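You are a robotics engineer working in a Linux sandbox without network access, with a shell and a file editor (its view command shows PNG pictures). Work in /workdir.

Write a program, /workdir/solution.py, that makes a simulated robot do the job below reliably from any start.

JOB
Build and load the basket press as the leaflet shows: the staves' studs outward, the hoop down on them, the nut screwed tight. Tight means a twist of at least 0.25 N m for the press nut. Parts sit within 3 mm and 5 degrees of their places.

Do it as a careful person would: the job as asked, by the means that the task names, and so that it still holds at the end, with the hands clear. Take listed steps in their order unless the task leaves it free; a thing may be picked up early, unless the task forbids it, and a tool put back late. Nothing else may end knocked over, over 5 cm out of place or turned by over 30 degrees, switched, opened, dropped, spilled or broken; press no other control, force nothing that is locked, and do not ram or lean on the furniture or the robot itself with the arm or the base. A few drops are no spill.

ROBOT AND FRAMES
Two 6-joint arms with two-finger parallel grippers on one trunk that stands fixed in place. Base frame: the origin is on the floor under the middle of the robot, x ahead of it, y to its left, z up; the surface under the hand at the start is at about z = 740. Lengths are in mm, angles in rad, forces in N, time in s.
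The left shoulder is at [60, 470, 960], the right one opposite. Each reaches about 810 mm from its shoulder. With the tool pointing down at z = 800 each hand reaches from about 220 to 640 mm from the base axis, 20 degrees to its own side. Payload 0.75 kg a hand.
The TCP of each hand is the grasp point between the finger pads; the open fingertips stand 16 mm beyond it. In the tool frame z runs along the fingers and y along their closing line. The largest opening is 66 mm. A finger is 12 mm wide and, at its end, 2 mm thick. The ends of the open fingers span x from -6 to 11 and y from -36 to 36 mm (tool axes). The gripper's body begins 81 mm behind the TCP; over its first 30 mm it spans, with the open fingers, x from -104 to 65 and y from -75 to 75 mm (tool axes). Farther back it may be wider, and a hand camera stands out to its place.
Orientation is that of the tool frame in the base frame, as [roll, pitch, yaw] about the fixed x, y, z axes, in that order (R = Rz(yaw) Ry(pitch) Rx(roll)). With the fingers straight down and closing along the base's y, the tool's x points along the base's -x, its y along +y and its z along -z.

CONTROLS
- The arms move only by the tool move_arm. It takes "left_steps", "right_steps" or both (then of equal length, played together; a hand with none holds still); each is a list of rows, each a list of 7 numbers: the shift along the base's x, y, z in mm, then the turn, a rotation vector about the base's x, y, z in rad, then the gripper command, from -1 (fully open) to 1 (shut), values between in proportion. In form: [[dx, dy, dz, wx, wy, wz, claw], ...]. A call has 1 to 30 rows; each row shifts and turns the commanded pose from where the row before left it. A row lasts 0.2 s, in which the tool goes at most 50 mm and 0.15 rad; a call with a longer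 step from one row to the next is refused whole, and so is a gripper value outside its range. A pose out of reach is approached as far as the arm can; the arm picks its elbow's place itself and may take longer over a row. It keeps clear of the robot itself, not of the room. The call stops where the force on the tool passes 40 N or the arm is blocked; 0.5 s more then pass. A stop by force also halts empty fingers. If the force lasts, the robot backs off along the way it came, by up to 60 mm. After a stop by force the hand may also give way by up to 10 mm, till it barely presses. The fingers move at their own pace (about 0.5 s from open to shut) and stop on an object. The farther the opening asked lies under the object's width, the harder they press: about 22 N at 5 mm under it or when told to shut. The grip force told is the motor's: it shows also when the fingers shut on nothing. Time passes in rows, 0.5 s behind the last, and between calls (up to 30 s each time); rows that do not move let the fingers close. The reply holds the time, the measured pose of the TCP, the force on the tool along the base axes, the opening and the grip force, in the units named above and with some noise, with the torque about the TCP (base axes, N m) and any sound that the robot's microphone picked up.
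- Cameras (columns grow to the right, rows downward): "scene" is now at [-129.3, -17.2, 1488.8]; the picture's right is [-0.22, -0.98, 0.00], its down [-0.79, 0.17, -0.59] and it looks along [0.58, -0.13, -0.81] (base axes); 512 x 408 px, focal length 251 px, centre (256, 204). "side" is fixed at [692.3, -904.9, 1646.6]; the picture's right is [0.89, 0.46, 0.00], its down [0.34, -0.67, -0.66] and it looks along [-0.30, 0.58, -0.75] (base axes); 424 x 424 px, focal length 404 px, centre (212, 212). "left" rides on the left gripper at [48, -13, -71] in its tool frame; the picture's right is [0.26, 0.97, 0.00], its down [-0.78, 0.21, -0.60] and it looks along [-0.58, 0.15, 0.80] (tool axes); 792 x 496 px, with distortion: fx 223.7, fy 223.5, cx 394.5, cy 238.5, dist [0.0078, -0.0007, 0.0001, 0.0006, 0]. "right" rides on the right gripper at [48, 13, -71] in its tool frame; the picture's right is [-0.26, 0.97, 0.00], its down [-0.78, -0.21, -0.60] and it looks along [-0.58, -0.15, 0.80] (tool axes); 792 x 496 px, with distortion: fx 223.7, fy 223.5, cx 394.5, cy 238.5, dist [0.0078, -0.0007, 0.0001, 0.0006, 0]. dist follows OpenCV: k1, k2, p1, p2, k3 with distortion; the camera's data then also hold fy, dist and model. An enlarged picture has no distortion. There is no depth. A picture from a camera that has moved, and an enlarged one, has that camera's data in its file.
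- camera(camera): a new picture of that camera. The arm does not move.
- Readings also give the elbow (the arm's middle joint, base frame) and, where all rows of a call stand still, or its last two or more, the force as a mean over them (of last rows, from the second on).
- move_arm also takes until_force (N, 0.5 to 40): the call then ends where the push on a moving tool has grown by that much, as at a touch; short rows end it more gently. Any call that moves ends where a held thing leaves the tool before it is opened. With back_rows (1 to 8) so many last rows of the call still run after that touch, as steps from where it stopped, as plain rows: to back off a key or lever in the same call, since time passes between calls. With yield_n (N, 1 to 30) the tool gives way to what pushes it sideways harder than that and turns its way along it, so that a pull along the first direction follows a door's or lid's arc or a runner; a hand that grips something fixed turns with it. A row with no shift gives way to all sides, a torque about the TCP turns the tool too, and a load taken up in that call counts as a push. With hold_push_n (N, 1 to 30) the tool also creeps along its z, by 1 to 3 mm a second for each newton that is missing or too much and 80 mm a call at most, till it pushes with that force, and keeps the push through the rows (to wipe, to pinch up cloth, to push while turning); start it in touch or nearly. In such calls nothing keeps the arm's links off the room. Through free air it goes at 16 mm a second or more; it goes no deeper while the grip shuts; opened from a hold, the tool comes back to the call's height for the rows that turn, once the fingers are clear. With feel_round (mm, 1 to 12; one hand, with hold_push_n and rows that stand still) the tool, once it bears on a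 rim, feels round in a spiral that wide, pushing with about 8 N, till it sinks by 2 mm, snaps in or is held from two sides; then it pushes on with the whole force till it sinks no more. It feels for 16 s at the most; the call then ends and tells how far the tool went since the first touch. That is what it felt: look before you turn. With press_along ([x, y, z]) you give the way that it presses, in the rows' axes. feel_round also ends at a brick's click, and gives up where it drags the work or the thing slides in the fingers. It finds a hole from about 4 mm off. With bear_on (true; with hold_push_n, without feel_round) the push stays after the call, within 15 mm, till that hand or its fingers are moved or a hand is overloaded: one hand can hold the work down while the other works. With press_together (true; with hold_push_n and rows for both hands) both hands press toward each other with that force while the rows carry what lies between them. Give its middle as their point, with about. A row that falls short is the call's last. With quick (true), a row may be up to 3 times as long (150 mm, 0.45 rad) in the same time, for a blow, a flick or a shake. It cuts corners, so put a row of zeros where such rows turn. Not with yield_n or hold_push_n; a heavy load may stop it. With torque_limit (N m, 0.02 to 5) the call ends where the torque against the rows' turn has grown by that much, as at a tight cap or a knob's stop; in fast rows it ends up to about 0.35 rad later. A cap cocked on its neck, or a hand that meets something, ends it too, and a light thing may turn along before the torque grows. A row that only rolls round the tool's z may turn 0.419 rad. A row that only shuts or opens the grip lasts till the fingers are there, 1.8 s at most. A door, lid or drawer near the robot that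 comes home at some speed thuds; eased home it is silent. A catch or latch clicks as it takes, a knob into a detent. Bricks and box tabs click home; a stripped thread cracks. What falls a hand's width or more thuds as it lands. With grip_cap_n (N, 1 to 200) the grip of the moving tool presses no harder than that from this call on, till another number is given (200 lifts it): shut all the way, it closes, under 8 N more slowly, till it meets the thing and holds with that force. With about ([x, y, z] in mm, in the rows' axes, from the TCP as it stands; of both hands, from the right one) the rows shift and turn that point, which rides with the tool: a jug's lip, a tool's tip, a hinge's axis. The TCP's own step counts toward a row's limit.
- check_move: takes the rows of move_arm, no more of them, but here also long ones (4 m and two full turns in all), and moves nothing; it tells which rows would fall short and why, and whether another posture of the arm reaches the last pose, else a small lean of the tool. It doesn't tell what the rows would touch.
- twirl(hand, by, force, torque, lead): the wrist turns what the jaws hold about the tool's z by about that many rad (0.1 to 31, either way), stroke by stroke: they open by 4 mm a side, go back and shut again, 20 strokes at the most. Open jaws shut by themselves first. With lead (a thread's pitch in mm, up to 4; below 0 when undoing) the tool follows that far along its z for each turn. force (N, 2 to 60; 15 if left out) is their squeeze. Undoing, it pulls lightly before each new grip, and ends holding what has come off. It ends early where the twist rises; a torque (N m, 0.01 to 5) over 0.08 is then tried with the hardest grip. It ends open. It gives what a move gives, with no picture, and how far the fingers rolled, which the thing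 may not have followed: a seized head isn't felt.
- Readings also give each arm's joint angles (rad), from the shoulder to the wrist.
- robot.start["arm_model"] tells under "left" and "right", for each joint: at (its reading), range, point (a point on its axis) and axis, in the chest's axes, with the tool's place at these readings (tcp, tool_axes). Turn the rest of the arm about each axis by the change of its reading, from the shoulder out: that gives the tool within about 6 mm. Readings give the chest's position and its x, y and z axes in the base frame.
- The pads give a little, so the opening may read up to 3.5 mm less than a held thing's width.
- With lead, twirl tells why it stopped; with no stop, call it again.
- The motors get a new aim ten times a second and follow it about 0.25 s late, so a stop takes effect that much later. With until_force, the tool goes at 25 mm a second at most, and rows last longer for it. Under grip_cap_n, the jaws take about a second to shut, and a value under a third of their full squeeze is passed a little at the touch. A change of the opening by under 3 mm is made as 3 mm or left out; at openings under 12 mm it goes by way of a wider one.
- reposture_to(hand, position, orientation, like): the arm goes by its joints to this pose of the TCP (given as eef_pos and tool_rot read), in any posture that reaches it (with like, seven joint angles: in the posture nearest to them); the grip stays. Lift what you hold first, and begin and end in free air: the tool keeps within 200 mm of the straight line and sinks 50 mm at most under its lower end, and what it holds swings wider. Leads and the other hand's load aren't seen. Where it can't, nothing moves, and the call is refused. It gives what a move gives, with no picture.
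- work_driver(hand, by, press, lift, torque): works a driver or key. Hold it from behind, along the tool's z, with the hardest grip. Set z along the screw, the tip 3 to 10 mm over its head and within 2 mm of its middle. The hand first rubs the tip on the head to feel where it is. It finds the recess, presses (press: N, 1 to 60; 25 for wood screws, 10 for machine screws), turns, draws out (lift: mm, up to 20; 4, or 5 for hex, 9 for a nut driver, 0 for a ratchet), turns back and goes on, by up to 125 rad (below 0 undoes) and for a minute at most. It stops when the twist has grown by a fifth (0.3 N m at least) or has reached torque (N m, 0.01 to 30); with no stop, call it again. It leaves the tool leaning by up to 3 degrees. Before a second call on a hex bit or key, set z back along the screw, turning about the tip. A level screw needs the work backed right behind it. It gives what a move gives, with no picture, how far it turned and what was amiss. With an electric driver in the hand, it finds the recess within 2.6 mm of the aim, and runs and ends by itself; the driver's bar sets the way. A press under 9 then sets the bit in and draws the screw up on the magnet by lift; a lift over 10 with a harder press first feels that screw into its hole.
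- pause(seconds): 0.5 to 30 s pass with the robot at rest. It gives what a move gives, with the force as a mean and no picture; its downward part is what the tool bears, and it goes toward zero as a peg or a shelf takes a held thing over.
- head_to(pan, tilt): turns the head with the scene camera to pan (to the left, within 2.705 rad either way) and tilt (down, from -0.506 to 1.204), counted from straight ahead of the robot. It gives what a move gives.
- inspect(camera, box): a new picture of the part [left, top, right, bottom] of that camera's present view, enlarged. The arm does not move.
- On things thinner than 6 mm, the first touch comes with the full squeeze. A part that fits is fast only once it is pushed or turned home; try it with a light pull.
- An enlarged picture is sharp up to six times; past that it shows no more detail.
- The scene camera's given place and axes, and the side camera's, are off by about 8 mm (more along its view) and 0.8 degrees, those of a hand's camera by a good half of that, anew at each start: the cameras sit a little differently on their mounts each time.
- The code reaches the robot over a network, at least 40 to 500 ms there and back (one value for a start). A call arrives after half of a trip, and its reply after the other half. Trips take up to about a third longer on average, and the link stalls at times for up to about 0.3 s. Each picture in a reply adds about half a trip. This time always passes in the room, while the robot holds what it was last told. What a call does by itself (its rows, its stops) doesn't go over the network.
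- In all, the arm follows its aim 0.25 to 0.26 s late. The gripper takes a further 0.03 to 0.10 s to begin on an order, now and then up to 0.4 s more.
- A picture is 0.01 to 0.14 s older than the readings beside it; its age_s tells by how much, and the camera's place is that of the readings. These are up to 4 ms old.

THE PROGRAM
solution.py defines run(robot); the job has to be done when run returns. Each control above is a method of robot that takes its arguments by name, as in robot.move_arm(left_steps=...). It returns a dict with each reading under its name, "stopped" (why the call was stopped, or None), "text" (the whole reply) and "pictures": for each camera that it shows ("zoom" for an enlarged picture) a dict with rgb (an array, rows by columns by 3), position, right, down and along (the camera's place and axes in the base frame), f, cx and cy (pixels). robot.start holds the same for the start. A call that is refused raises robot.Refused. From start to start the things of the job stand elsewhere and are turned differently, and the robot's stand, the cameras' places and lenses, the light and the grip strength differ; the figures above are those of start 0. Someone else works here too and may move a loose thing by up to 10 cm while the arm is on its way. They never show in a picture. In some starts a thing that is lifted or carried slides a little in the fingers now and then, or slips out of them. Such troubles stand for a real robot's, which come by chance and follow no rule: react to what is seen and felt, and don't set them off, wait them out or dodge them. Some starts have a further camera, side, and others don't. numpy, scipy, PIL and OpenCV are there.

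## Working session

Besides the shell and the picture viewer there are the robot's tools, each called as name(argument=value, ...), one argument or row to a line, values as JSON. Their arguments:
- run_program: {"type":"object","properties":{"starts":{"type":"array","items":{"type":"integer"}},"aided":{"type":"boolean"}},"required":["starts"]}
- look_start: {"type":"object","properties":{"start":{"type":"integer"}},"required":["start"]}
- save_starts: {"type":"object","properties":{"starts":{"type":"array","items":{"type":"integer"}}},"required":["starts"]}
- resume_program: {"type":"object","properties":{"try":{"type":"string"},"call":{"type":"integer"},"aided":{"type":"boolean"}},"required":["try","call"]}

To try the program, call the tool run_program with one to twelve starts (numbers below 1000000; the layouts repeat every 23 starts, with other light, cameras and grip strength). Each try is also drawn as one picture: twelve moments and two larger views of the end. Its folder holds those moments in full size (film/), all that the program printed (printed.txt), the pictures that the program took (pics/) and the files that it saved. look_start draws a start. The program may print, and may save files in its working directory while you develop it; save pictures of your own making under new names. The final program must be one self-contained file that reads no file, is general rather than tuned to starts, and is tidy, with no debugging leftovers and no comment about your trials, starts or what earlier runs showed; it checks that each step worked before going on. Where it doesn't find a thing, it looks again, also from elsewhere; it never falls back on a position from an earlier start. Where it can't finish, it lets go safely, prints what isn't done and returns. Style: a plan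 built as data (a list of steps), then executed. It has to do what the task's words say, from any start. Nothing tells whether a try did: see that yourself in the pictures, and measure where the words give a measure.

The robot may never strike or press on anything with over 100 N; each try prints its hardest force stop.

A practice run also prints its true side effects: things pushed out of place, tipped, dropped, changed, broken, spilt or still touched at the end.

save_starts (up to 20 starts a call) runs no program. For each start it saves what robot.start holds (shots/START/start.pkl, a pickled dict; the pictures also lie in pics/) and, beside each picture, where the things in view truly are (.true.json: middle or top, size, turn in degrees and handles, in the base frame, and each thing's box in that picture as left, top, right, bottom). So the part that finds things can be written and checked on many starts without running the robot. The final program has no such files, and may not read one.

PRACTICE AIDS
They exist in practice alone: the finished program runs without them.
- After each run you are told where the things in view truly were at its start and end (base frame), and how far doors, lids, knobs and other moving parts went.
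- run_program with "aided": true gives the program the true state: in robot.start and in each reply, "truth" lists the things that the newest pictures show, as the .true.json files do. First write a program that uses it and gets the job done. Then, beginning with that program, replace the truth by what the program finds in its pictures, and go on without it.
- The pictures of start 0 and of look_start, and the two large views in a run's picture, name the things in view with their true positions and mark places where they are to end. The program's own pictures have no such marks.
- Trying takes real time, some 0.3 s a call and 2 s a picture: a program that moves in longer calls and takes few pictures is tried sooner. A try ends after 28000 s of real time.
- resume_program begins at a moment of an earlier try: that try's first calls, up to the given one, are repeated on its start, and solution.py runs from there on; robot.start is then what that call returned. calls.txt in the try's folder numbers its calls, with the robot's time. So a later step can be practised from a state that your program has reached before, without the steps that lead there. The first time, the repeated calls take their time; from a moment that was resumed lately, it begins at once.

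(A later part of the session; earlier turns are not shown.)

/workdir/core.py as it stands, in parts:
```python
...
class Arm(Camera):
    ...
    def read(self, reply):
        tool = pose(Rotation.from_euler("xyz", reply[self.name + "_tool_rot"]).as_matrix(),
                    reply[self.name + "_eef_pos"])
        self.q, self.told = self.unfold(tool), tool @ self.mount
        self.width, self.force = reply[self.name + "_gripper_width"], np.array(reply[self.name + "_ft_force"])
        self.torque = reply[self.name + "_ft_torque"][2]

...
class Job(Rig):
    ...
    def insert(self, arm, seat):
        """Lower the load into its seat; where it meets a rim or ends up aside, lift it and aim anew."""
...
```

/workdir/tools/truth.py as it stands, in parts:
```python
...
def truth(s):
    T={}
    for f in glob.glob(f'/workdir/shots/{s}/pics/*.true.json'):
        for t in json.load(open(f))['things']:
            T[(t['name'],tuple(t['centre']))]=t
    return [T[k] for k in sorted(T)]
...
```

```bash
cd /workdir; cat src/7_plan.py src/8_job.py
```

```text
# ---------------------------------------------------------------- keeping clear, and choosing grasps

class Thing:
    def __init__(self, kind, where):
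        self.kind, self.shape, self.where = kind, SHAPES[kind], where
        self.seat, self.relays, self.failed = None, 0, set()

    def body(self):
        return self.shape, self.where

    def corners(self):
        return carry(self.where, self.shape.corners)


Load = namedtuple("Load", "thing grasp held")      # held: the part's pose in the tool frame
Move = namedtuple("Move", "cost thing arm grasp swivel goal")
RELAY = 1.3                                        # the cost of setting a part down on its way
SWIVELS = np.array([0, -1, 1, -2, 2, -3, 3]) / 4.5  # how askew the fingers may close on a part
IN_HAND = np.array([2.5, 1, 2.5, 0.02, 0.05, 0.03])  # how a part may shift and turn between the pads
LET_GO = 4.5                                       # how far each finger opens to let go


def apart(shape, a, b):
    """How far the farthest corner of a shape moves from one pose to another."""
    return length(carry(a, shape.corners) - carry(b, shape.corners)).max()


def gaps(middles, radii, obstacles, most=40.0, floor=BENCH):
    """For rows of balls, the least gap to any obstacle (bulk, pose) and to the bench."""
    least = np.minimum(most, (middles[..., 2] - radii).min(1) - floor)
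    low, high = (middles - radii[:, None]).min(1), (middles + radii[:, None]).max(1)
    for bulk, where in obstacles:
        corners = carry(where, bulk.corners)
        rows = np.flatnonzero(((low < corners.max(0) + most) & (high > corners.min(0) - most)).all(1))
        if len(rows):
            local = carry(inv(where), middles[rows])
            boxed = np.maximum(bulk.low - local, local - bulk.high).max(2)
            row, ball = np.nonzero(boxed - radii < least[rows, None])
            np.minimum.at(least, rows[row], bulk.distance(local[row, ball]) - radii[ball])
    return least


def clearance(arm, q, opening, obstacles, load=None):
    """How far the hand, forearm and load keep from everything, for rows of readings."""
    middles, radii = arm.balls(q, opening)
    if load:
        points = load.thing.shape.points[::2]
        middles = np.concatenate([middles, carry(arm.tool(q) @ load.held, points)], 1)
        radii = np.r_[radii, np.zeros(len(points))]
    return gaps(middles, radii, obstacles)


def route(arm, goal, opening, obstacles):
    """Readings to pass through on the way to a goal, well above the bench and clear of everything."""
    ends, probes = np.array([arm.q, goal]), [(0, 0, 110), (0, 0, 0), (0, 70, -90)]
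    tips = carry(arm.tool(ends), probes)
    room = np.minimum(clearance(arm, ends, opening, obstacles, arm.load), 25)

    @lru_cache(maxsize=None)
    def free(a, b, widening):
        q = np.linspace(a, b, int(np.abs(np.subtract(b, a)).max() / 0.02) + 2)
        away = length(carry(arm.tool(q), probes)[:, None] - tips).max(2)
        need = np.minimum(10 + 125 * widening, (room - 2 + widening * away).min(1))
        low = np.minimum(BENCH + 135, (tips[:, 1, 2] - 5 + 0.8 * np.maximum(away - 25, 0)).min(1))
        return (arm.tool(q)[:, 2, 3] > low).all() and all(
            (clearance(arm, q[k::3], opening, obstacles, arm.load) > need[k::3]).all() for k in range(min(3, len(q))))

    def detours(q, widening):
        """Straight ways out from one end, as lists of readings."""
        tool = arm.tool(q)
        inward = unit((arm.shoulder - tool)[:3, 3] * (1, 1, 0))
        steps = [inward * back + (0, 0, up) for up in (45, 90, 140, 200, 260) for back in (0, 30, 70, 120, 200)]
        found = arm.solve(pose(at=steps + [-tool[:3, 2] * back for back in (50, 100)]) @ tool)
        return [()] + [(tuple(p),) for p in found[within_reach(found) > -0.03] if free(tuple(q), tuple(p), widening)]

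    def effort(stops):
        return length(np.diff(stops, axis=0) * (1, 1.5, 1, 0.4, 0.4, 0.1)).sum() + 0.05 * len(stops)

    for widening in (0.12, 0.05, 0.0):
        for middle in ((), (tuple(arm.solve(arm.home)),)):
            ways = [(tuple(arm.q), *a, *middle, *b, tuple(goal))
                    for a, b in product(detours(arm.q, widening), detours(goal, widening))]
            for stops in sorted(ways, key=effort):
                if all(free(a, b, widening) for a, b in zip(stops, stops[1:])):
                    return np.array(stops[1:])
    raise Trouble(f"the {arm.name} arm finds no free way")


def backed(tool, mm=48):
    return tool @ shift(z=-mm)


def strain(arm, tools):
    """A cost of tool poses from reach and lean alone; infinite if they cannot be used."""
    q, lifted, back = (arm.solve(t) for t in (tools, shift(z=25) @ tools, backed(tools)))
    spare = np.minimum(np.minimum(within_reach(q), within_reach(lifted)), within_reach(back))
    lean = np.arccos(np.clip(-tools[..., 2, 2], -1, 1))
    cost = 0.6 * lean ** 2 + 4 * np.maximum(0.2 - spare, 0)
    return np.where((spare > 0) & (lean < 1.4) & (np.abs(back - q).max(-1) < 0.9), cost, np.inf)


def crowding(arm, tool, opening, obstacles, least):
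    """A cost of how near the open hand comes to other things as it closes in on this pose."""
    middles, radii = arm.balls(arm.solve(backed(tool, np.array([0, 12, 28, 48]))), opening)
    if (middles[..., 2] - 1.25 * radii).min() < BENCH + 0.5:
        return np.inf
    gap = gaps(middles, radii, obstacles, 12.0, floor=0).min()
    return 0.08 * (12 - gap) if gap > least else np.inf


@lru_cache(maxsize=None)
def awkwardness(arm, kind):
    """A cost for each grasp of a kind of part: its own, and how unsure the hand camera leaves the part's pose."""
    costs, shape, blank = [], SHAPES[kind], np.zeros((*arm.size[::-1] // 4, 3))
    for grasp in KINDS[kind].grasps:
        view = View(blank, arm.f / 4, arm.centre / 4, grasp.pose @ arm.lens(), fingers(grasp.pose, grasp.width, 3))
        pads = grasp.pose @ shift(*PAD)
        points, _, normals = sight(view, shape, SAME, most=9999)
        lever = levers(view, pads, points, normals) * IN_HAND
        values, axes = np.linalg.eigh(lever.T @ lever + np.eye(6))
        doubts = [apart(shape, SAME, pads @ twist(step) @ inv(pads)) for step in (axes / np.sqrt(values)).T * IN_HAND]
        costs.append(grasp.cost + 0.5 * max(length(doubts) - 1.2, 0))
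    return np.array(costs)


def swivelled(tool, angle):
    """A tool pose turned about the upright through its pads."""
    pads = pose(at=(tool @ shift(*PAD))[..., :3, 3])
    return pads @ turn("z", angle) @ inv(pads) @ tool


def spread_for(grasp, swivel):
    """The opening with which the fingers close in on a grasp."""
    return min(WIDEST, grasp.width / np.cos(swivel) + 16 * abs(np.tan(swivel)) + 2 * grasp.gap)


def taking(arm, thing, obstacles, bound):
    """For each grasp, the cost of taking a thing by it, and by how much the hand has to swivel the thing."""
    grasps = KINDS[thing.kind].grasps
    tools = swivelled(thing.where @ np.array([grasp.pose for grasp in grasps])[:, None], SWIVELS)
    costs = strain(arm, tools) + awkwardness(arm, thing.kind)[:, None] + 4 * np.sqrt(np.abs(SWIVELS))
    costs[[k for name, k in thing.failed if name == arm.name]] += 1.5
    least, swivels = np.full(len(grasps), float(bound)), np.zeros(len(grasps))
    for k, j in np.ndindex(costs.shape):
        if costs[k, j] < least[k]:
            cost = costs[k, j] + crowding(arm, tools[k, j], spread_for(grasps[k], SWIVELS[j]), obstacles, 2)
            if cost < least[k]:
                least[k], swivels[k] = cost, SWIVELS[j]
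    return np.where(least < bound, least, np.inf), swivels


def putting(arm, kind, goals, costs, obstacles, before):
    """For each grasp, the cost of putting a part at the best of the goals, and that goal's number."""
    grasps = KINDS[kind].grasps
    least, chosen = np.full(len(grasps), np.inf), np.zeros(len(grasps), int)
    for k in np.argsort(before):
        if before[k] + costs.min() < least.min() + 1.5:
            totals = strain(arm, goals @ grasps[k].pose) + costs + before[k]
            for j in np.argsort(totals)[:12]:
                if totals[j] < least[k]:
                    cost = totals[j] + crowding(arm, goals[j] @ grasps[k].pose, grasps[k].width + 2 * LET_GO, obstacles, 0)
                    if cost < least[k]:
                        least[k], chosen[k] = cost, j
    return least, chosen


def best_move(arm, thing, goals, costs, obstacles, bound):
    """The cheapest way under a bound for an arm to take a thing to one of the goals, or None."""
    before, swivels = taking(arm, thing, obstacles, bound - costs.min())
    totals, chosen = putting(arm, thing.kind, goals, costs, obstacles, before)
    k = np.argmin(totals)
    return Move(totals[k], thing, arm, k, swivels[k], goals[chosen[k]]) if totals[k] < bound else None


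def resting_places(arm, kind, rest, goals, costs, obstacles, bench):
    """Free places on the bench for a part, with the cost of taking it from there to one of the goals."""
    shape, grasps = SHAPES[kind], KINDS[kind].grasps
    onward = putting(arm, kind, goals, costs, obstacles, awkwardness(arm, kind)
                     + np.array([0 if (rest @ grasp.pose)[2, 2] < -0.3 else np.inf for grasp in grasps]))[0]
    good = np.argsort(onward)[:8]
    spots = prism(np.mgrid[200:700:20, -600:400:20].reshape(2, -1).T, BENCH)
    spots = spots[(bench.distance(spots) < -12) & (gaps(spots[:, None], np.zeros(1), obstacles, 25.0, floor=0) > 20)]
    places = (pose(at=spots)[:, None] @ turn("z", np.arange(12) * PI / 6) @ rest).reshape(-1, 4, 4)
    totals = (strain(arm, places[:, None] @ np.array([grasps[k].pose for k in good])) + onward[good]).min(1)
    places, totals = places[np.isfinite(totals)], totals[np.isfinite(totals)]
    points = shape.points[::len(shape.points) // 40]
    room = gaps(carry(places, points), np.zeros(len(points)), obstacles, 50.0, floor=0)
    return places[room > 14], (totals + RELAY + 0.025 * (50 - room))[room > 14]


def stroke(arm, nut):
    """Tool poses that turn the nut on by up to half a turn, leaning outward no more than the reach needs."""
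    hub, angles = pose(at=carry(nut, (0, 0, 16))), np.linspace(0, PI, 29)
    outward = turn("z", np.arctan2(*(hub - arm.shoulder)[1::-1, 3]))
    best = (0, [])
    for lean, flip in product(np.arange(5) * 0.07, (SAME, HALF_TURN)):
        tools = (hub @ outward @ turn("y", -lean) @ inv(hub @ outward) @ nut @ flip
                 @ turn("z", -angles) @ shift(z=-angles * PITCH / (2 * PI)) @ HUB_GRASP.pose)
        q = arm.solve(tools)
        good = np.minimum(within_reach(q), within_reach(arm.solve(backed(tools, 30)))) > 0.01
        count = np.argmin(np.r_[good & (q[:, 5] >= q[0, 5]), False])
        best = max(best, (count - 30 * lean, tools[:count]), key=lambda option: option[0])
    if len(best[1]) < 8:
        raise Trouble("the nut cannot be turned from here")
    return best[1]


# ---------------------------------------------------------------- the job

def rest_of(thing):
    """The way of lying on the bench that is nearest to a thing's pose."""
    return max(KINDS[thing.kind].rests, key=lambda rest: rest[2, :3] @ thing.where[2, :3])


class Job(Rig):
    def __init__(self, robot):
        super().__init__(robot)
        self.things, self.scenery, self.bench = [], [], None

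    @property
    def press(self):
        return self.calibration.marks["press"]

    def fixtures(self):
        return [(SHAPES[name], where) for name, where in self.calibration.marks.items()]

    def obstacles(self, *without):
        bodies = [thing.body() for thing in self.things if thing not in without] + self.fixtures() + self.scenery
        return [(shape.bulk, where) for shape, where in bodies] + [(DECK, SAME)]

    def assembly(self, *without):
        """The press with the parts that are in it."""
        return [(SHAPES["press"], self.press)] + [thing.body() for thing in self.things
                                                  if thing.seat is not None and thing not in without]

    def travel(self, arm, tool, opening=None):
        """Take an arm to a pose through free air, with the other one out of its way."""
        for mover in sorted(self.arms, key=lambda a: a is arm):
            goal = mover.solve(tool if mover is arm else mover.home)
            if np.abs(goal - mover.q).max() > (0.01 if mover is arm else 0.1):
                load = [mover.load.thing] if mover.load else []
                width = opening if mover is arm and opening else mover.width
                stops = route(mover, goal, width, self.obstacles(*load))
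                self.sweep(mover, stops, opening if mover is arm else None)

    # ------------------------------------------------------------ choosing

    def open_seats(self, kind):
        """The numbers of the empty seats, the one farthest from the right shoulder first."""
        taken = [thing.seat for thing in self.things if thing.kind == kind]
        reach = length((self.press @ KINDS[kind].seats - self.right.shoulder)[:, :2, 3])
        return [k for k in np.argsort(-reach) if k not in taken]

    def choose(self, kind, seat):
        """The best next move toward filling a seat, and how many more moves the part needs after it."""
        seats = self.press @ KINDS[kind].seats[seat] @ KINDS[kind].twins
        loose = [thing for thing in self.things if thing.kind == kind and thing.seat is None]
        goals = {thing: (seats, np.zeros(len(seats))) for thing in loose}
        best, bound = None, np.inf
        for more in range(3):
            for thing in loose:
                obstacles, tired = self.obstacles(thing), 1.5 * thing.relays * more
                if bound < (RELAY + 0.5 + 3 * (more > 1)) * more + tired or not len(goals[thing][0]):
                    continue
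                if more:
                    rest = SAME if more == 1 else rest_of(thing)
                    goals[thing] = resting_places(self.right, kind, rest, *goals[thing], obstacles, self.bench)
                places, costs = goals[thing]
                for arm in self.arms[:1 + more] if len(places) else ():
                    move = best_move(arm, thing, places, costs + tired, obstacles, bound)
                    if move:
                        best, bound = (move, more), move.cost
        if not best:
            raise Trouble(f"no {kind} can be reached")
        return best

    # ------------------------------------------------------------ looking

    def locate(self, arm, thing):
        """Find a loose thing anew with the hand camera; tells how well its model fits."""
        view = self.look(arm, thing.corners(), 18)
        frame = shift(*carry(thing.where, thing.shape.middle))
        screens = [(*other.body(), 1) for other in self.things if other is not thing]
        fit = hunt(view, [thing.body()], frame, (5, 5, 1.5, 0.01, 0.01, 0.06), screens)
        if fit.share > 0.4:
            thing.where = fit.motion @ thing.where
        return fit.share

    def in_hand(self, arm, view, screens=()):
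        """Measure how the load sits in the fingers."""
        thing, grasp, held = arm.load
        if arm.width < grasp.width - 4:
            raise Trouble(f"the {thing.kind} has left the fingers")
        tool = arm.tool()
        body, frame = [(thing.shape, tool @ held)], tool @ shift(*PAD)
        fit = align([view], body, frame, IN_HAND, screens, (16, 8, 4))
        thing.where = fit.motion @ tool @ held
        arm.load = Load(thing, grasp, inv(tool) @ thing.where)
        return fit

    def gauge(self, arm, seat):
        """Look at the load and the press together; gives the seat as it lies for this arm here."""
        thing = arm.load.thing
        thing.where = arm.tool() @ arm.load.held
        view = self.look(arm, thing.corners(), 22)
        self.in_hand(arm, view, [(*body, 0.5) for body in self.assembly()])
        fit = align([view], self.assembly(), seat, (1.5, 1.5, 0.7, 0.004, 0.004, 0.004), [(*thing.body(), 1.5)])
        return fit.motion @ seat if fit.share > 0.3 else seat

    # ------------------------------------------------------------ handling

    def pick(self, move):
        """Take a thing up; tells False if it stands elsewhere than planned for."""
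        arm, thing, planned = move.arm, move.thing, move.thing.where
        grasp = KINDS[thing.kind].grasps[move.grasp]
        opening = spread_for(grasp, move.swivel)
        self.travel(arm, backed(swivelled(planned @ grasp.pose, move.swivel)), opening + 16)
        if self.locate(arm, thing) < 0.4:
            raise Trouble(f"a {thing.kind} is not where it was")
        if apart(thing.shape, planned, thing.where) > 8:
            return False
        tool = swivelled(thing.where @ grasp.pose, move.swivel)
        self.glide(arm, backed(tool, 26), opening=opening)
        self.settle(arm, backed(tool, 26), PAD, 1.5)
        self.settle(arm, tool, PAD, 1.2, 1.2, step=4)
        self.grip(arm, 0)
        thing.failed.add((arm.name, move.grasp))
        arm.load = Load(thing, grasp, inv(grasp.pose))
        self.glide(arm, shift(z=25) @ tool)
        self.in_hand(arm, self.look(arm, carry(arm.tool() @ arm.load.held, thing.shape.corners)))
        return True

    def offset(self, arm, goal):
        """How the load stands from a goal, as a twist in the goal's frame."""
        return untwist(inv(goal) @ arm.tool() @ arm.load.held)

    def holding(self, arm, goal, *offset):
        """The tool's pose that holds the load at an offset from a goal."""
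        return goal @ shift(*offset) @ inv(arm.load.held)

    def release(self, arm):
        thing, grasp, held = arm.load
        thing.where, arm.load = arm.tool() @ held, None
        self.grip(arm, grasp.width + 2 * LET_GO)
        self.glide(arm, backed(arm.tool(), 22), step=4)
        self.glide(arm, backed(arm.tool(), 26), opening=grasp.width + 2 * grasp.gap + 16)

    def set_down(self, arm, goal):
        """Stand the load on the bench."""
        thing = arm.load.thing
        self.travel(arm, self.holding(arm, goal, 0, 0, 25))
        self.in_hand(arm, self.look(arm, carry(arm.tool() @ arm.load.held, thing.shape.corners)))
        self.glide(arm, self.holding(arm, goal, 0, 0, 7), step=5)
        goal = shift(*(arm.tool() @ arm.load.held - goal)[:2, 3]) @ goal
        self.glide(arm, self.holding(arm, goal, 0, 0, -3), step=2, free=False)
        self.release(arm)
        thing.where, thing.relays = goal, thing.relays + 1
        if self.locate(arm, thing) < 0.4:
            raise Trouble(f"the {thing.kind} does not stand where it was set down")

    def approach(self, arm, seat):
        """Bring the load to the first free entry of its seat."""
        thing = arm.load.thing
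        for entry in KINDS[thing.kind].entries:
            q = arm.solve(self.holding(arm, seat, *entry))
            if within_reach(q) > -0.03 and clearance(arm, q[None], arm.width, self.obstacles(thing), arm.load) > 4:
                return self.travel(arm, arm.tool(q))
        raise Trouble(f"the {thing.kind} cannot be brought to its place")

    def insert(self, arm, seat):
        """Lower the load into its seat; where it meets a rim or ends up aside, lift it and aim anew."""
        thing = arm.load.thing
        kind, sole = KINDS[thing.kind], thing.shape.corners[thing.shape.corners[:, 2] < 1]
        levels = [*np.arange(kind.gate - 7, 1, -10), -1.5]
        goal, hover = self.gauge(arm, seat), kind.gate + 5
        for _ in range(14):
            self.settle(arm, self.holding(arm, goal, 0, 0, hover), arm.load.held[:3, 3], kind.slack, step=5)
            for height in [height for height in levels if height < hover]:
                self.glide(arm, self.holding(arm, goal, 0, 0, height), step=3, free=False)
                goal = self.gauge(arm, seat)
                miss = inv(goal) @ thing.where
                if miss[2, 3] > max(height + 5, 4.5) or carry(miss, sole)[:, 2].max() > max(height, 0) + 8:
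                    hover = kind.gate + 5
                    break
            else:
                if length(miss[:2, 3]) < kind.play and abs(miss[1, 0]) < 0.06:
                    return
                hover = 5
            self.glide(arm, shift(z=hover + 3 - miss[2, 3]) @ arm.tool(), step=5, free=False)
            goal = self.gauge(arm, seat)
        raise Trouble(f"the {thing.kind} does not go into its place")

    def fill(self, kind, seat):
        """Make one move toward filling a seat."""
        move, more = self.choose(kind, seat)
        if self.pick(move):
            if not more:
                self.approach(move.arm, move.goal)
                self.insert(move.arm, move.goal)
                self.release(move.arm)
                move.thing.where, move.thing.seat = move.goal, seat
            else:
                self.set_down(move.arm, move.goal)
            move.thing.failed.clear()

    def tighten(self):
        """Screw the nut down by half turns till it bears on the blocks with the twist asked for."""
        arm, nut = self.right, next(thing for thing in self.things if thing.kind == "nut")
        opening, idle = HUB_GRASP.width + 2 * HUB_GRASP.gap, [0.1]
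        for _ in range(40):
            self.travel(arm, backed(stroke(arm, nut.where)[0], 30), opening)
            if self.locate(arm, nut) < 0.3:
                raise Trouble("the nut is not on the spindle")
            local = inv(self.press) @ nut.where
            nut.where = self.press @ shift(*local[:3, 3]) @ turn("z", np.arctan2(local[1, 0], local[0, 0]))
            tools = stroke(arm, nut.where)
            self.settle(arm, tools[0], PAD, 1.5, 1.5, step=4)
            self.grip(arm, 0)
            before, goal = arm.q[5], np.median(idle) + TIGHT
            aims = arm.solve(shift(z=-2.5) @ tools) - arm.lags.mean(0)
            if self.play(arm, [*aims[1:], aims[-1]], torque_limit=0.3):
                for _ in range(25):
                    if arm.torque < goal and arm.aim[5] < JOINT_HIGH[5]:
                        self.play(arm, [arm.aim + (0, 0, 0, 0, 0, 0.015)] * 2)
            else:
                idle.append(min(arm.torque, 0.3))
            twist_felt, turned = arm.torque, arm.q[5] - before
            self.play(arm, [arm.q - arm.lags.mean(0)])
            self.grip(arm, opening)
            self.glide(arm, backed(arm.tool(), 30), step=5)
            nut.where = nut.where @ turn("z", -turned) @ shift(z=-turned * PITCH / (2 * PI))
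            if twist_felt >= goal:
                if local[2, 3] > NUT_HOME + 4:
                    raise Trouble("the nut has seized above the blocks")
                return
        raise Trouble("the nut does not draw tight")
```

```bash
cd /workdir; cat dev/harness.py dev/tracing.py dev/rig0.py; echo ------; cat runs/010_start0/solution.py; echo -----; cat solution.py; echo ----; cat tools/det.py tools/feas.py tools/feasall.sh tools/mont.py
```

```text
"""Dev only: cached calibration, truth, logging."""
import sys, pickle, glob, os, time
sys.path[:0]=['/workdir','/workdir/tools']
import numpy as np, cv2
import core
from core import *
np.set_printoptions(precision=2,suppress=True,linewidth=190)
LOGF=None; COUNT=[0]
def say(*a):
    global LOGF
    if LOGF is None: LOGF=open('log.txt','w')
    print(*a,file=LOGF,flush=True)
def six(m): return untwist(m)*[1,1,1,57.3,57.3,57.3]
def key(start): return tuple(np.round(start['pictures']['scene']['position'],0))+(round(start['pictures']['scene']['f']),)
def cached(rig,start):
    for f in sorted(glob.glob('/workdir/runs/*/survey.pkl')):
        d=pickle.load(open(f,'rb'))
        if key(d['start'])==key(start):
            for c in rig.calibration.cameras:
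                c.error=d['errors'][c.name]
                if c.name!='scene': c.mount=Arm(c.name,d['start']).mount; c.read(start)
            rig.calibration.marks=d['marks']; return d
def layout_of(start):
    import json
    best=None
    for s in range(23):
        d=pickle.load(open(f'/workdir/shots/{s}/start.pkl','rb'))
        e=np.abs(np.array(d['left_eef_pos'])-start['left_eef_pos']).sum()+np.abs(np.array(d['right_eef_pos'])-start['right_eef_pos']).sum()
        if best is None or e<best[0]: best=(e,s)
    return best[1]
def true_pose(t):
    n=t['name'].split()[1]; x,y,z=t['centre']
    W=shift(x,y,t['foot_top_z'][0])@turn('z',np.radians(t['yaw']))
    if n=='stave':
        if t['tilt']>45: W=W@turn('z',np.pi)@KINDS['stave'].rests[1]
        else: W=W@turn('z',np.pi)@shift(0,-2.5,0)
    return n,W
def truth_things(s):
    from truth import truth
    return [Thing(*true_pose(t)) for t in truth(s)]
def overlay(view,bodies,screens=(),col=(0,255,255),img=None):
    if img is None:
        img=view.rgb[...,::-1].astype(float); img=np.clip(img*np.clip(115/np.median(img[...,1]),1,3),0,255).astype(np.uint8).copy()
    for k,(sh,W) in enumerate(bodies):
        for p in sight(view,sh,W,[(s,w,0) for j,(s,w) in enumerate(bodies) if j!=k]+list(screens),3000)[1]:
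            cv2.circle(img,tuple((p*16).round().astype(int)),10,col,-1,cv2.LINE_AA,4)
    return img
def save(tag,img):
    COUNT[0]+=1; cv2.imwrite('o%03d_%s.jpg'%(COUNT[0],tag),img,[cv2.IMWRITE_JPEG_QUALITY,90]); return COUNT[0]
def bench(job):
    pts=np.vstack([t.corners() for t in job.things]+[carry(W,s.corners) for s,W in job.fixtures()])
    job.bench=Bulk([prism(pts[:,:2],BENCH-100,BENCH+100)])
"""Dev only: a Job that logs what it does."""
from harness import *
import traceback, copy
class Counting:
    def __init__(s,robot,n=0): s.robot=robot; s.n=n; s.start=robot.start; s.Refused=robot.Refused; s.time=robot.start['time_s']; s.last=None
    def __getattr__(s,name):
        f=getattr(s.robot,name)
        def call(**k):
            r=f(**k); s.n+=1; s.time=r.get('time_s',s.time)
            if name!='inspect': s.last=r
            if r.get('stopped'): say('   STOPPED',s.n,r['stopped'])
            for line in r['text'].split('\n'):
                if 'sound' in line.lower() or 'hear' in line.lower(): say('   SOUND',s.n,line[:200])
            return r
        return call
FITS=[]
def wrapfit(name):
    f=getattr(core,name)
    def g(views,bodies,frame,spread,*a,**k):
        top=not wrapfit.depth; wrapfit.depth+=1
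        try: fit=f(views,bodies,frame,spread,*a,**k)
        finally: wrapfit.depth-=1
        if top and not wrapfit.quiet: FITS.append((views[0] if isinstance(views,list) else views,[(s,fit.motion@w) for s,w in bodies],fit,six(inv(frame)@fit.motion@frame),a[0] if a else ()))
        return fit
    setattr(core,name,g)
wrapfit.depth=0; wrapfit.quiet=False
wrapfit('align'); wrapfit('hunt')
def flush(tag,n):
    if not FITS: return
    imgs={}; txt=[]
    for i,(v,b,fit,m,scr) in enumerate(FITS):
        imgs[id(v)]=overlay(v,b,scr,col=[(0,255,255),(255,255,0),(255,0,255)][i%3],img=imgs.get(id(v))); txt.append('%.2f/%d %s'%(fit.share,fit.count,m.round(1)))
    for k,im in enumerate(imgs.values()): cv2.imwrite('o%04d%s_%s.jpg'%(n,'abcdefghijklmnopqrstuvwxyz'[k%26] if k else '',tag),im,[cv2.IMWRITE_JPEG_QUALITY,88])
    say('  ',n,tag,' | '.join(txt[:4])); FITS.clear()
class Traced(Job):
    def __init__(s,robot):
        s.robot=Counting(robot); s.resumed=s.restore()
        if not s.resumed: super().__init__(s.robot)
    def dump(s):
        r=s.robot; d={k:v for k,v in s.__dict__.items() if k!='robot'}
        class P(pickle.Pickler):
            def persistent_id(self,o):
                for k,v in SHAPES.items():
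                    if o is v: return k
                if isinstance(o,np.ndarray) and o.size>300000: return 'big'
        with open('state_%04d_%.1f.pkl'%(r.n,r.time),'wb') as f: P(f).dump(d)
    def restore(s):
        class U(pickle.Unpickler):
            def persistent_load(self,k): return SHAPES.get(k)
        c=[]
        for f in glob.glob('/workdir/runs/*/state_*.pkl'):
            t=float(f[:-4].split('_')[-1])
            if abs(t-s.robot.time)<1.5 and s.robot.time>0:
                d=U(open(f,'rb')).load(); c.append((max(round(length(a.chain(a.q)[2][:3,3]-s.robot.start[a.name+'_eef_pos'])/3) for a in d['arms']),-os.path.getmtime(f),f,d))
        if not c: return False
        e,_,f,d=min(c,key=lambda c:c[:2]); say('restored',f,e); s.__dict__.update(d); s.robot.n=int(f.split('_')[-2]); return True
def hook(name,text=None):
    f=getattr(Job,name)
    def g(s,*a,**k):
        top=not hook.depth; hook.depth+=1
        try: r=f(s,*a,**k)
        finally:
            hook.depth-=1
            if top: flush(name,s.robot.n)
        if text: say('     ',text(s,r,*a))
        return r
    setattr(Traced,name,g)
hook.depth=0
hook('locate'); hook('in_hand'); hook('gauge',lambda s,r,arm,seat:'off %s held %s w %.1f F %s'%((s.offset(arm,r)*[1,1,1,57.3,57.3,57.3]).round(1),six(arm.load.grasp.pose@arm.load.held).round(1),arm.width,arm.force))
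def _choose(s,kind,seat):
    s.dump(); t0=time.time(); m,more=Job.choose(s,kind,seat); g=KINDS[kind].grasps[m.grasp]
    say('==',s.robot.n,kind,seat,m.arm.name,'from',m.thing.where[:3,3].round(),'to',m.goal[:3,3].round(),'more',more,'cost %.1f'%m.cost,'w',g.width,'pad',(g.pose@shift(*PAD))[:3,3].round(),'lean %.0f'%np.degrees(np.arccos(-.9999*(m.goal@g.pose)[2,2])),'swivel %.2f'%m.swivel,'%.1fs'%(time.time()-t0))
    return m,more
Traced.choose=_choose
def _settle(s,arm,tool,*a,**k):
    n=s.robot.n; r=Job.settle(s,arm,tool,*a,**k)
    if not r: say('      settle',r,s.robot.n-n,six(inv(tool)@arm.tool()).round(1))
    return r
Traced.settle=_settle

_route=core.route
def route2(arm,goal,*a):
    t0=time.time(); r=_route(arm,goal,*a)
    if time.time()-t0>1.5 or len(r)>3: say('      route',len(r),'%.1fs'%(time.time()-t0))
    return r
core.route=route2
class Rig:
    def __init__(self, robot):
        self.robot = robot
        self.scene = Camera("scene", robot.start)
        self.arms = {name: Arm(name, robot.start) for name in ("right", "left")}
        self.calibration = Calibration([self.scene, *self.arms.values()])

    def play(self, arm, route, opening=None, **options):
        arm.opening = arm.opening if opening is None else opening
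        tools = arm.chain(np.array([arm.aim, *route]))[2]
        rows = np.c_[np.diff(tools[:, :3, 3], axis=0), untwist(tools[1:] @ inv(tools[:-1]))[:, 3:],
                     np.full(len(route), 1 - 2 * arm.opening / WIDEST)]
        for first in range(0, len(rows), 30):
            reply = self.robot.move_arm(**{arm.name + "_steps": rows[first:first + 30].tolist()}, **options)
            arm.read(reply)
            if reply["stopped"]:
                print('stopped', reply['stopped']); arm.aim = arm.q
                return reply
        arm.aim = route[-1]
        return reply

    def go(self, arm, q, opening=None):
        tools = arm.chain(np.linspace(arm.aim, q, 9))[2]
        steps = untwist(inv(tools[:-1]) @ tools[1:])
        count = int(8 * max(length(steps[:, :3]).max() / 35, length(steps[:, 3:]).max() / 0.13)) + 1
        return self.play(arm, [*np.linspace(arm.aim, q, count + 1)[1:], q], opening)

    def shoot(self, camera, low, high):
        middle, zoom = (low + high) / 2, min(6, (camera.size / np.maximum(high - low, 1)).min())
        half = camera.size / zoom / 2
        middle = np.clip(middle, half, camera.size - half)
        box = np.r_[middle - half, middle + half].round().astype(int)
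        picture = self.robot.inspect(camera=camera.name, box=box.tolist())["pictures"]["zoom"]
        told = camera_pose(picture)
        screens = [(DECK, np.eye(4), 3)]
        for arm in self.arms.values():
            screens += arm.screens(1.5)[:2] if arm is camera else arm.screens(8)
        view = View(picture["rgb"], picture["f"], (picture["cx"] - 0.5, picture["cy"] - 0.5),
                    camera.place(told, camera.error), screens)
        view.told = told; view.box = box; view.name = camera.name
        view.q = {a.name: (a.q, a.width) for a in self.arms.values()}
        return view

    def panorama(self):
        camera = self.scene
        low, high = camera.box(cuboid(170, 800, -850, 520, BENCH, BENCH + 110), 0)
        tile = camera.size / 4
        counts = np.ceil((high - low) / tile).astype(int)
        low = np.clip((low + high - counts * tile) / 2, 0, camera.size - counts * tile).round()
        rows = [[self.shoot(camera, low + tile * (i, j), low + tile * (i + 1, j + 1)) for i in range(counts[0])]
                for j in range(counts[1])]
        first = rows[0][0]
        print([(v.f, v.centre.tolist()) for r in rows for v in r])
        view = View(np.vstack([np.hstack([v.rgb for v in row]) for row in rows]), first.f, first.centre, first.camera, first.screens)
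        view.told, view.name, view.q = first.told, first.name, first.q
        return view

    def viewpoints(self, arm, marks, count):
        rng = np.random.default_rng(2)
        n = 4000
        target = np.array(marks)[rng.integers(len(marks), size=n)]
        tools = (turn("z", rng.uniform(-PI, PI, n)) @ turn("y", rng.uniform(0, 0.8, n))
                 @ turn("z", rng.uniform(-PI, PI, n)) @ DOWN)
        lens = tools @ arm.lens()
        aim = lens[:, :3, :3] @ unit(np.array([0, -0.62, 1]))
        tools[:, :3, 3] = target - aim * rng.uniform(260, 430, (n, 1)) - lens[:, :3, 3]
        q = arm.solve(tools)
        hand = carry(tools, np.vstack([PALM.corners, [(0, 0, 16), (65, 0, -70)]]))
        q = q[(within_reach(q) > 0.1) & (hand[..., 2].min(1) > BENCH + SPINDLE + 50) & (hand[..., 0].max(1) < 600)
              & (hand[..., 0].min(1) > 130) & (aim[:, 2] < -0.6) & ((hand[..., 1] * arm.side).min(1) > -330 + 130 * arm.side * -1 * 0)]
        chosen = [q[np.argmin(length(q - arm.q))]]
        while len(chosen) < count:
            chosen.append(q[np.argmax(length((q[:, None] - chosen) * (3, 2, 2, 1.5, 1.5, 0.6)).min(1))])
        return [chosen[0]] + sorted(chosen[1:], key=lambda q: q[5])
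------
import sys, pickle, time
sys.path.insert(0,'/workdir')
from core import *
exec(open('/workdir/dev/rig0.py').read())
np.set_printoptions(precision=2,suppress=True,linewidth=170)
def run(robot):
    t0=time.time()
    rig=Rig(robot); cal=rig.calibration; LOG=[]
    def log(tag,v): LOG.append(dict(tag=tag,name=v.name,rgb=v.rgb,f=v.f,centre=v.centre,told=v.told,q=v.q))
    park={'left':shift(260,400,1120)@DOWN,'right':shift(260,-520,1120)@DOWN}
    for n,a in rig.arms.items(): rig.go(a,a.solve(park[n]))
    v=rig.panorama(); log('pan',v)
    g=cv2.blur(v.colour,(5,5)); base=np.median(g.reshape(-1,3),0)
    gy,gx=np.mgrid[:v.size[1],:v.size[0]]; G=v.ground(np.dstack([gx,gy]),BENCH+58)
    ok=(G[...,0]>250)&(G[...,0]<620)&(np.abs(G[...,1])<420)
    m=cv2.blur(((g[...,2]-base[2]>.2)&ok).astype(np.float32),(111,91)); p=np.unravel_index(np.argmax(cv2.GaussianBlur(m,(0,0),15)),m.shape)
    c=G[p]; best=None
    for yaw in(-.12,0,.12):
        W=shift(c[0],c[1],BENCH)@turn('z',yaw); f=hunt(v,[(SHAPES['press'],W)],W,(12,12,.01,1e-4,1e-4,.06),tries=2)
        if best is None or f.share>best[0]: best=(f.share,f.motion@W)
    flat=lambda W:shift(W[0,3],W[1,3],BENCH)@turn('z',np.arctan2(W[1,0],W[0,0]))
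    cal.marks['press']=flat(best[1]); W=cal.marks['press']@shift(50,280)@turn('z',PI/2)
    f=hunt(v,[(SHAPES['rack'],W)],W,(12,12,.01,1e-4,1e-4,.04)); cal.marks['rack']=flat(f.motion@W); print('first',best[0],f.share)
    def sighting(cam,v,mark,spread):
        W=cal.marks[mark]; f=hunt(v,[(SHAPES[mark],W)],W,spread)
        print(cam.name,mark,round(f.share,2),f.count,untwist(inv(W)@f.motion@W)*[1,1,1,57,57,57],np.sqrt(np.diag(f.covariance))*[1,1,1,57,57,57])
        if f.share>.35 and f.count>100: cal.add(cam,v.told,v,mark,f)
    for mark in cal.marks:
        v=rig.shoot(rig.scene,*rig.scene.box(carry(cal.marks[mark],SHAPES[mark].corners),10)); log(mark,v)
        sighting(rig.scene,v,mark,(8,8,8,.02,.02,.02))
    cal.adjust()
    for n,a in rig.arms.items():
        marks=['press','rack']
        cs=[carry(cal.marks[m],(0,0,60 if m=='press' else 20)) for m in marks]
        for k,q in enumerate(rig.viewpoints(a,cs[:1]*2+cs[1:] if n=='right' else cs,10 if n=='right' else 8)):
            rig.go(a,q)
            cam=a.place(a.told,a.error)
            mark=marks[np.argmax([unit(carry(inv(cam),c))@unit(np.array([0,-.62,1])) for c in cs])]
            v=rig.shoot(a,*a.box(carry(cal.marks[mark],SHAPES[mark].corners),25 if k<2 else 8)); log(mark,v)
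            sighting(a,v,mark,(15,15,12,.05,.05,.05)); cal.adjust()
        ys=(-560,-200) if n=='right' else (230,-20)
        for y in ys:
            rig.go(a,a.solve(shift(370 if y!=-20 else 330,y,1110)@turn('z',0.27*a.side)@DOWN))
            for i in(0,1):
                v=rig.shoot(a,np.array([396*i,0.]),np.array([396*i+396,248.])); log('over',v)
        rig.go(a,a.solve(park[n]))
    print('res',cal.residual.std(0),np.abs(cal.residual).max(1))
    for c in cal.cameras: print(c.name,c.error/np.where(c.spread>1,1,.01745))
    for m,W in cal.marks.items(): print(m,untwist(W))
    print('press dist',length(cal.marks['press'][:2,3]-rig.arms['right'].shoulder[:2,3]-rig.arms['right'].error[:2]),time.time()-t0)
    pickle.dump(dict(log=LOG,start=robot.start,errors={c.name:c.error for c in cal.cameras},marks=cal.marks,
        sightings=[(s.camera.name,*s[1:]) for s in cal.sightings]),open('survey.pkl','wb'))
-----
import sys
sys.path.insert(0,'/workdir/dev')
from tracing import *
def run(robot):
    job=Traced(robot); arm=job.right; R=job.robot
    nut=arm.load.thing; arm.load=None; g=KINDS['nut'].grasps[27]; axis=job.press
    def rep(tag): say(tag,R.n,(inv(job.press)@arm.tool()@inv(g.pose))[:3,3],'q6 %.3f lag %.4f'%(arm.q[5],arm.q[5]-arm.aim[5]),'F',arm.force,'T',R.last['right_ft_torque'],arm.width)
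    def wind(angle,drop,**o):
        n=int(abs(angle)/.14)+1; t=np.arange(1,n+1)/n
        tools=axis@turn('z',angle*t)@shift(z=-drop*t)@inv(axis)@job.want; job.want=tools[-1]
        aims=arm.solve(tools)-arm.lags.mean(0)
        return job.play(arm,[*aims,aims[-1]],**o)
    for k in range(14):
        job.glide(arm,shift(z=30)@arm.tool(),opening=42)
        nut.where=nut.where@HALF_TURN
        job.sweep(arm,[arm.solve(backed(nut.where@g.pose,30))])
        job.locate(arm,nut); L=inv(job.press)@nut.where; say('nut',L[:3,3],np.degrees(np.arctan2(L[1,0],L[0,0])))
        nut.where=job.press@shift(*L[:3,3])@turn('z',np.arctan2(L[1,0],L[0,0]))
        job.settle(arm,nut.where@g.pose,PAD,1.2,1.2,step=4); job.grip(arm,0); rep('grip')
        job.want=nut.where@g.pose; done=False; q0=arm.q[5]
        for i in range(8):
            s=wind(-PI/8,.19,torque_limit=.3)
            if i%4==3 or s or R.last['right_ft_torque'][2]>.1: rep('turn')
            if s:
                job.dump(); print(R.last['text'][:200]); job.want=arm.tool()
                for j in range(12):
                    wind(-.02,0); rep('more')
                    if R.last['right_ft_torque'][2]>.55: break
                done=True; break
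        nut.where=nut.where@turn('z',q0-arm.q[5])@shift(z=-1.5)
        job.grip(arm,42)
        if done: break
    rep('open'); job.glide(arm,shift(z=30)@arm.tool()); job.locate(arm,nut); L=inv(job.press)@nut.where; say('nut',L[:3,3],np.degrees(np.arctan2(L[1,0],L[0,0])))
----
import sys; sys.path.insert(0,'/workdir/tools')
from feas import *
def load(path):
    d=pickle.load(open(path,'rb')); job=Job(Fake(d['start']))
    for c in job.calibration.cameras: c.error=d['errors'][c.name]
    job.calibration.marks=d['marks']; cams={c.name:c for c in job.calibration.cameras}; views=[]
    for l in d['log']:
        if l['tag'] in('pan','over'):
            c=cams[l['name']]; scr=[(DECK,SAME,3)]
            for a in job.arms:
                a.q,a.width=l['q'][a.name]; scr+=a.screens(1.5)[:2] if a is c else a.screens(6)
            views.append(View(l['rgb'],l['f'],l['centre'],c.place(l['told'],c.error),scr))
    return job,views,layout_of(d['start'])
if __name__=='__main__':
  for path in sys.argv[1:]:
    job,views,lay=load(path); T=truth_things(lay); t0=time.time()
    scr=[(s.bulk,w,2) for s,w in job.fixtures()]
    ev=Evidence(views[:1],[])
    for kind,yaws in(('press',np.arange(0,2*PI,.06)),('rack',np.arange(0,PI,.04)),('leaflet',np.arange(-.6,.6,.025))):
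        F=seek(ev,views[:1],kind,[SAME],yaws,4,[]); print(kind,[(round(f.score,2),*f.where[:2,3].round(),round(np.degrees(np.arctan2(f.where[1,0],f.where[0,0])))) for f in F[:3]],round(time.time()-t0,1))
    leaf=F[0]; img=overlay(views[0],[(SHAPES['leaflet'],leaf.where)])
    ev=Evidence(views,scr)
    for kind,n in(('parcel',2),('stave',8),('hoop',1),('board',2),('block',2),('nut',1)):
        F=seek(ev,views,kind,KINDS[kind].rests[:2],np.arange(0,2*PI,PI/18),n+5,scr)
        o=[]
        for f in F[:n+4]:
            t=min(T,key=lambda t:length(t.where[:3,3]-f.where[:3,3])); e=six(inv(t.where)@f.where)
            ok=t.kind==kind and length(e[:3])<10
            o.append('%.2f'%f.score+('[%.0f]'%e[5] if ok else '?(%s)'%t.kind[:2] if length(e[:3])<50 else '?'))
        print('  ',kind,' '.join(o),round(time.time()-t0,1))
        for f in F[:n]: img=overlay(views[0],[(SHAPES[kind],f.where)],img=img)
    cv2.imwrite(f'/tmp/det{lay}.png',img)
import sys,time
sys.path.insert(0,'/workdir/dev')
from harness import *
class Fake:
    def __init__(s,d): s.start=d
def rough_press(d):
    p=d['pictures']['scene']; im=p['rgb'].astype(float)
    g=(im[...,1]>1.15*im[...,0])&(im[...,1]>1.08*im[...,2])&(im[...,1]>15)
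    v,u=np.nonzero(g)
    ray=p['along']+np.outer((u+.5-p['cx'])/p['f'],p['right'])+np.outer((v+.5-p['cy'])/p['f'],p['down'])
    P=p['position']+ray*((790-p['position'][2])/ray[:,2])[:,None]
    P=P[(P[:,0]>200)&(P[:,0]<680)&(abs(P[:,1])<600)]
    c=np.median(P,0)
    for _ in range(5): c=P[np.linalg.norm(P-c,axis=1)<100].mean(0)
    return c
def desc(m):
    g=KINDS[m.thing.kind].grasps[m.grasp]; T=m.goal@g.pose; S=m.thing.where@g.pose
    return f"{m.thing.kind[:2]}{m.arm.name[0].upper()}{g.width:.0f}/{np.degrees(np.arccos(-S[2,2]*.99999)):.0f}/{np.degrees(np.arccos(-T[2,2]*.99999)):.0f}:{m.cost:.1f}"+('~%.2f'%m.swivel if m.swivel else '')
if __name__=='__main__':
  for s in map(int,sys.argv[1:]):
    d=pickle.load(open(f'/workdir/shots/{s}/start.pkl','rb')); job=Job(Fake(d)); t0=time.time()
    if not cached(job,d):
        c=rough_press(d); P=shift(c[0],c[1],BENCH)
        job.calibration.marks={'press':P,'rack':P@shift(50,280)@turn('z',PI/2)}
    job.things=truth_things(s); bench(job)
    out=[]
    for kind in('parcel','stave','hoop','board','block','nut'):
        for seat in job.open_seats(kind):
            for i in range(4):
                try: m,more=job.choose(kind,seat); direct=not more
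                except Trouble as e:
                    out.append('!!'+kind); t=[t for t in job.things if t.kind==kind and t.seat is None][0]; t.seat=seat; t.where=job.press@KINDS[kind].seats[seat]; break
                if m.cost>(3 if more else 1.7) or m.swivel or (kind=='stave' and KINDS[kind].grasps[m.grasp].width>20): out.append(desc(m)+'>'*more)
                m.thing.where=m.goal
                if direct: m.thing.seat=seat; break
                m.thing.relays+=1
    print(s,job.press[:2,3].round(),round(length(job.press[:2,3]-(60,-470))),f'{time.time()-t0:.0f}s',' '.join(out),flush=True)
cd /workdir; export OMP_NUM_THREADS=1 OPENBLAS_NUM_THREADS=1; (python3 tools/feas.py 0 1 2 3 4 5 6 7 8 9 10 11 > /tmp/f1 2>&1 & python3 tools/feas.py 12 13 14 15 16 17 18 19 20 21 22 > /tmp/f2 2>&1; wait); cat /tmp/f1 /tmp/f2
import sys, numpy as np, cv2
def mont(ims, cols, out, scale=1.0, labels=None):
    ims=[cv2.imread(i) if isinstance(i,str) else i for i in ims]
    ims=[cv2.resize(i,None,fx=scale,fy=scale,interpolation=cv2.INTER_AREA if scale<1 else cv2.INTER_CUBIC) for i in ims]
    h=max(i.shape[0] for i in ims); w=max(i.shape[1] for i in ims)
    rows=(len(ims)+cols-1)//cols
    M=np.zeros((rows*h,cols*w,3),np.uint8)
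    for k,i in enumerate(ims):
        r,c=divmod(k,cols); M[r*h:r*h+i.shape[0],c*w:c*w+i.shape[1]]=i
        if labels: cv2.putText(M,str(labels[k]),(c*w+4,r*h+16),0,0.55,(0,255,255),2)
    cv2.imwrite(out,M)
if __name__=='__main__':
    mont(sys.argv[4:],int(sys.argv[2]),sys.argv[1],float(sys.argv[3]),[s.split('/')[-1][:-4] for s in sys.argv[4:]])
```

View /tmp/det5.png

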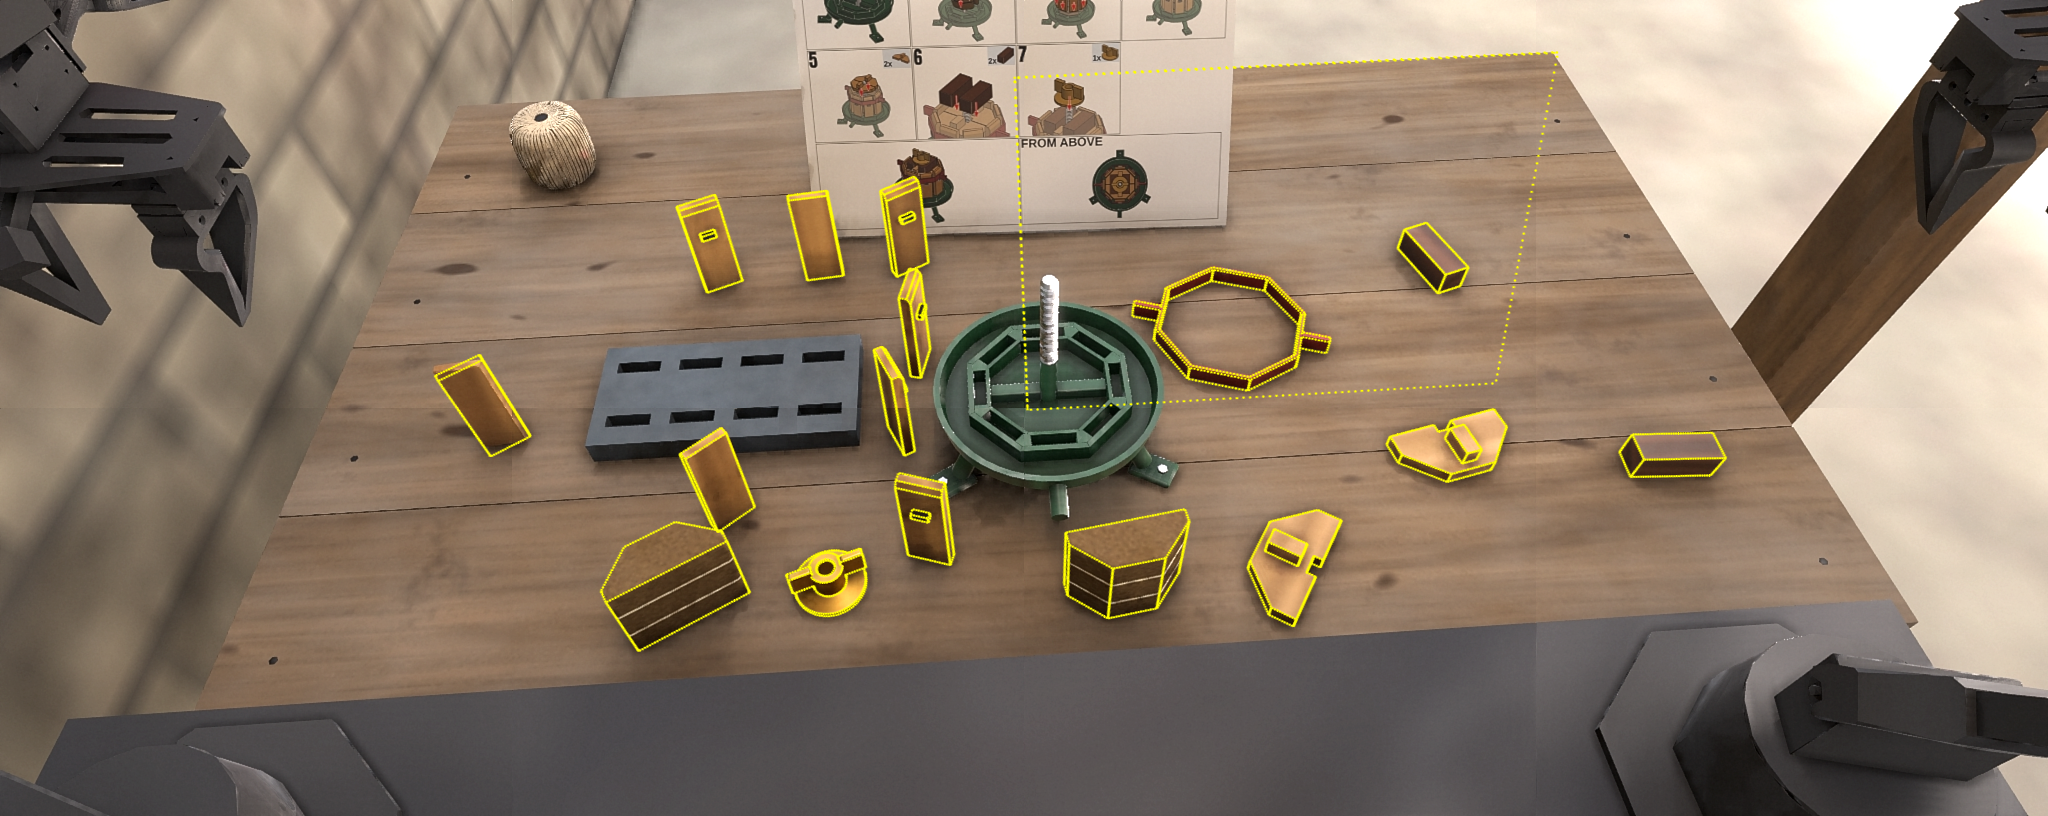

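```bash
cd /workdir; ls runs; cat tools/truth.py; python3 - <<'E'
import sys; sys.path.insert(0,'tools')
from truth import truth
import json,glob
print(json.dumps(truth(0)[:2]))
print(sorted(set(t['name'] for t in truth(0))))
f=glob.glob('shots/0/pics/*scene.true.json')[0]; print(open(f).read()[:900])
E
```

```text
003_start0
004_start0
005_start8
006_start0
007_start0
008_start0
009_start0
010_start0
010_start21
010_start5
010_start8
011_start0
012_start0
013_start0
014_start0
015_start0
016_start0
import json,glob,sys
def truth(s):
    T={}
    for f in glob.glob(f'/workdir/shots/{s}/pics/*.true.json'):
        for t in json.load(open(f))['things']:
            T[(t['name'],tuple(t['centre']))]=t
    return [T[k] for k in sorted(T)]
if __name__=='__main__':
    import pickle
    for s in range(23):
        T=truth(s)
        d=pickle.load(open(f'/workdir/shots/{s}/start.pkl','rb'))
        print(s,len(T),'chest',d['chest position'],'L',d['left_eef_pos'],'R',d['right_eef_pos'], list(d['pictures']), d['pictures']['left']['f'],d['pictures']['left']['rgb'].shape, d['pictures']['scene']['f'])
        print('   ',' '.join(f"{t['name'].split()[1][:3]}({t['centre'][0]:.0f},{t['centre'][1]:.0f},{t['yaw']:.0f})" for t in T), set(t['foot_top_z'][0] for t in T), set((t['name'][-3:],tuple(t['size'])) for t in T) if s<3 else '', set(t['tilt'] for t in T))
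[{"name": "half board", "centre": [259.0, -561.0, 753.0], "size": [101.0, 50.0, 27.0], "yaw": -21.0, "tilt": 0, "foot_top_z": [740.0, 767.0]}, {"name": "half board", "centre": [280.0, -364.0, 753.0], "size": [101.0, 50.0, 27.0], "yaw": -55.0, "tilt": 0, "foot_top_z": [740.0, 767.0], "box": [12, -23, 106, 48]}]
['half board', 'iron hoop', 'oak stave', 'pomace parcel', 'press block', 'press nut']
{"time_s": 0.0, "things": [{"name": "oak stave", "centre": [308.0, 195.0, 792.0], "size": [36.0, 15.0, 104.0], "yaw": -113.0, "tilt": 0, "foot_top_z": [740.0, 844.0], "box": [147, 223, 169, 244]}, {"name": "oak stave", "centre": [306.0, 292.0, 792.0], "size": [36.0, 15.0, 104.0], "yaw": 86.0, "tilt": 0, "foot_top_z": [740.0, 844.0], "box": [111, 232, 138, 251]}, {"name": "oak stave", "centre": [524.0, -269.0, 792.0], "size": [36.0, 15.0, 104.0], "yaw": 156.0, "tilt": 0, "foot_top_z": [740.0, 844.0], "box": [282, 149, 288, 173]}, {"name": "oak stave", "centre": [520.0, -189.0, 792.0], "size": [36.0, 15.0, 104.0], "yaw": 50.0, "tilt": 0, "foot_top_z": [740.0, 844.0], "box": [259, 155, 269, 176]}, {"name": "oak stave", "centre": [243.0, 203.0, 792.0], "size": [36.0, 15.0, 104.0], "yaw": -15.0, "tilt": 0, "foot_top_z": [740.0, 844.0], "box": [144, 240, 163, 267]}, {"name": "oak stave", "cent
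```

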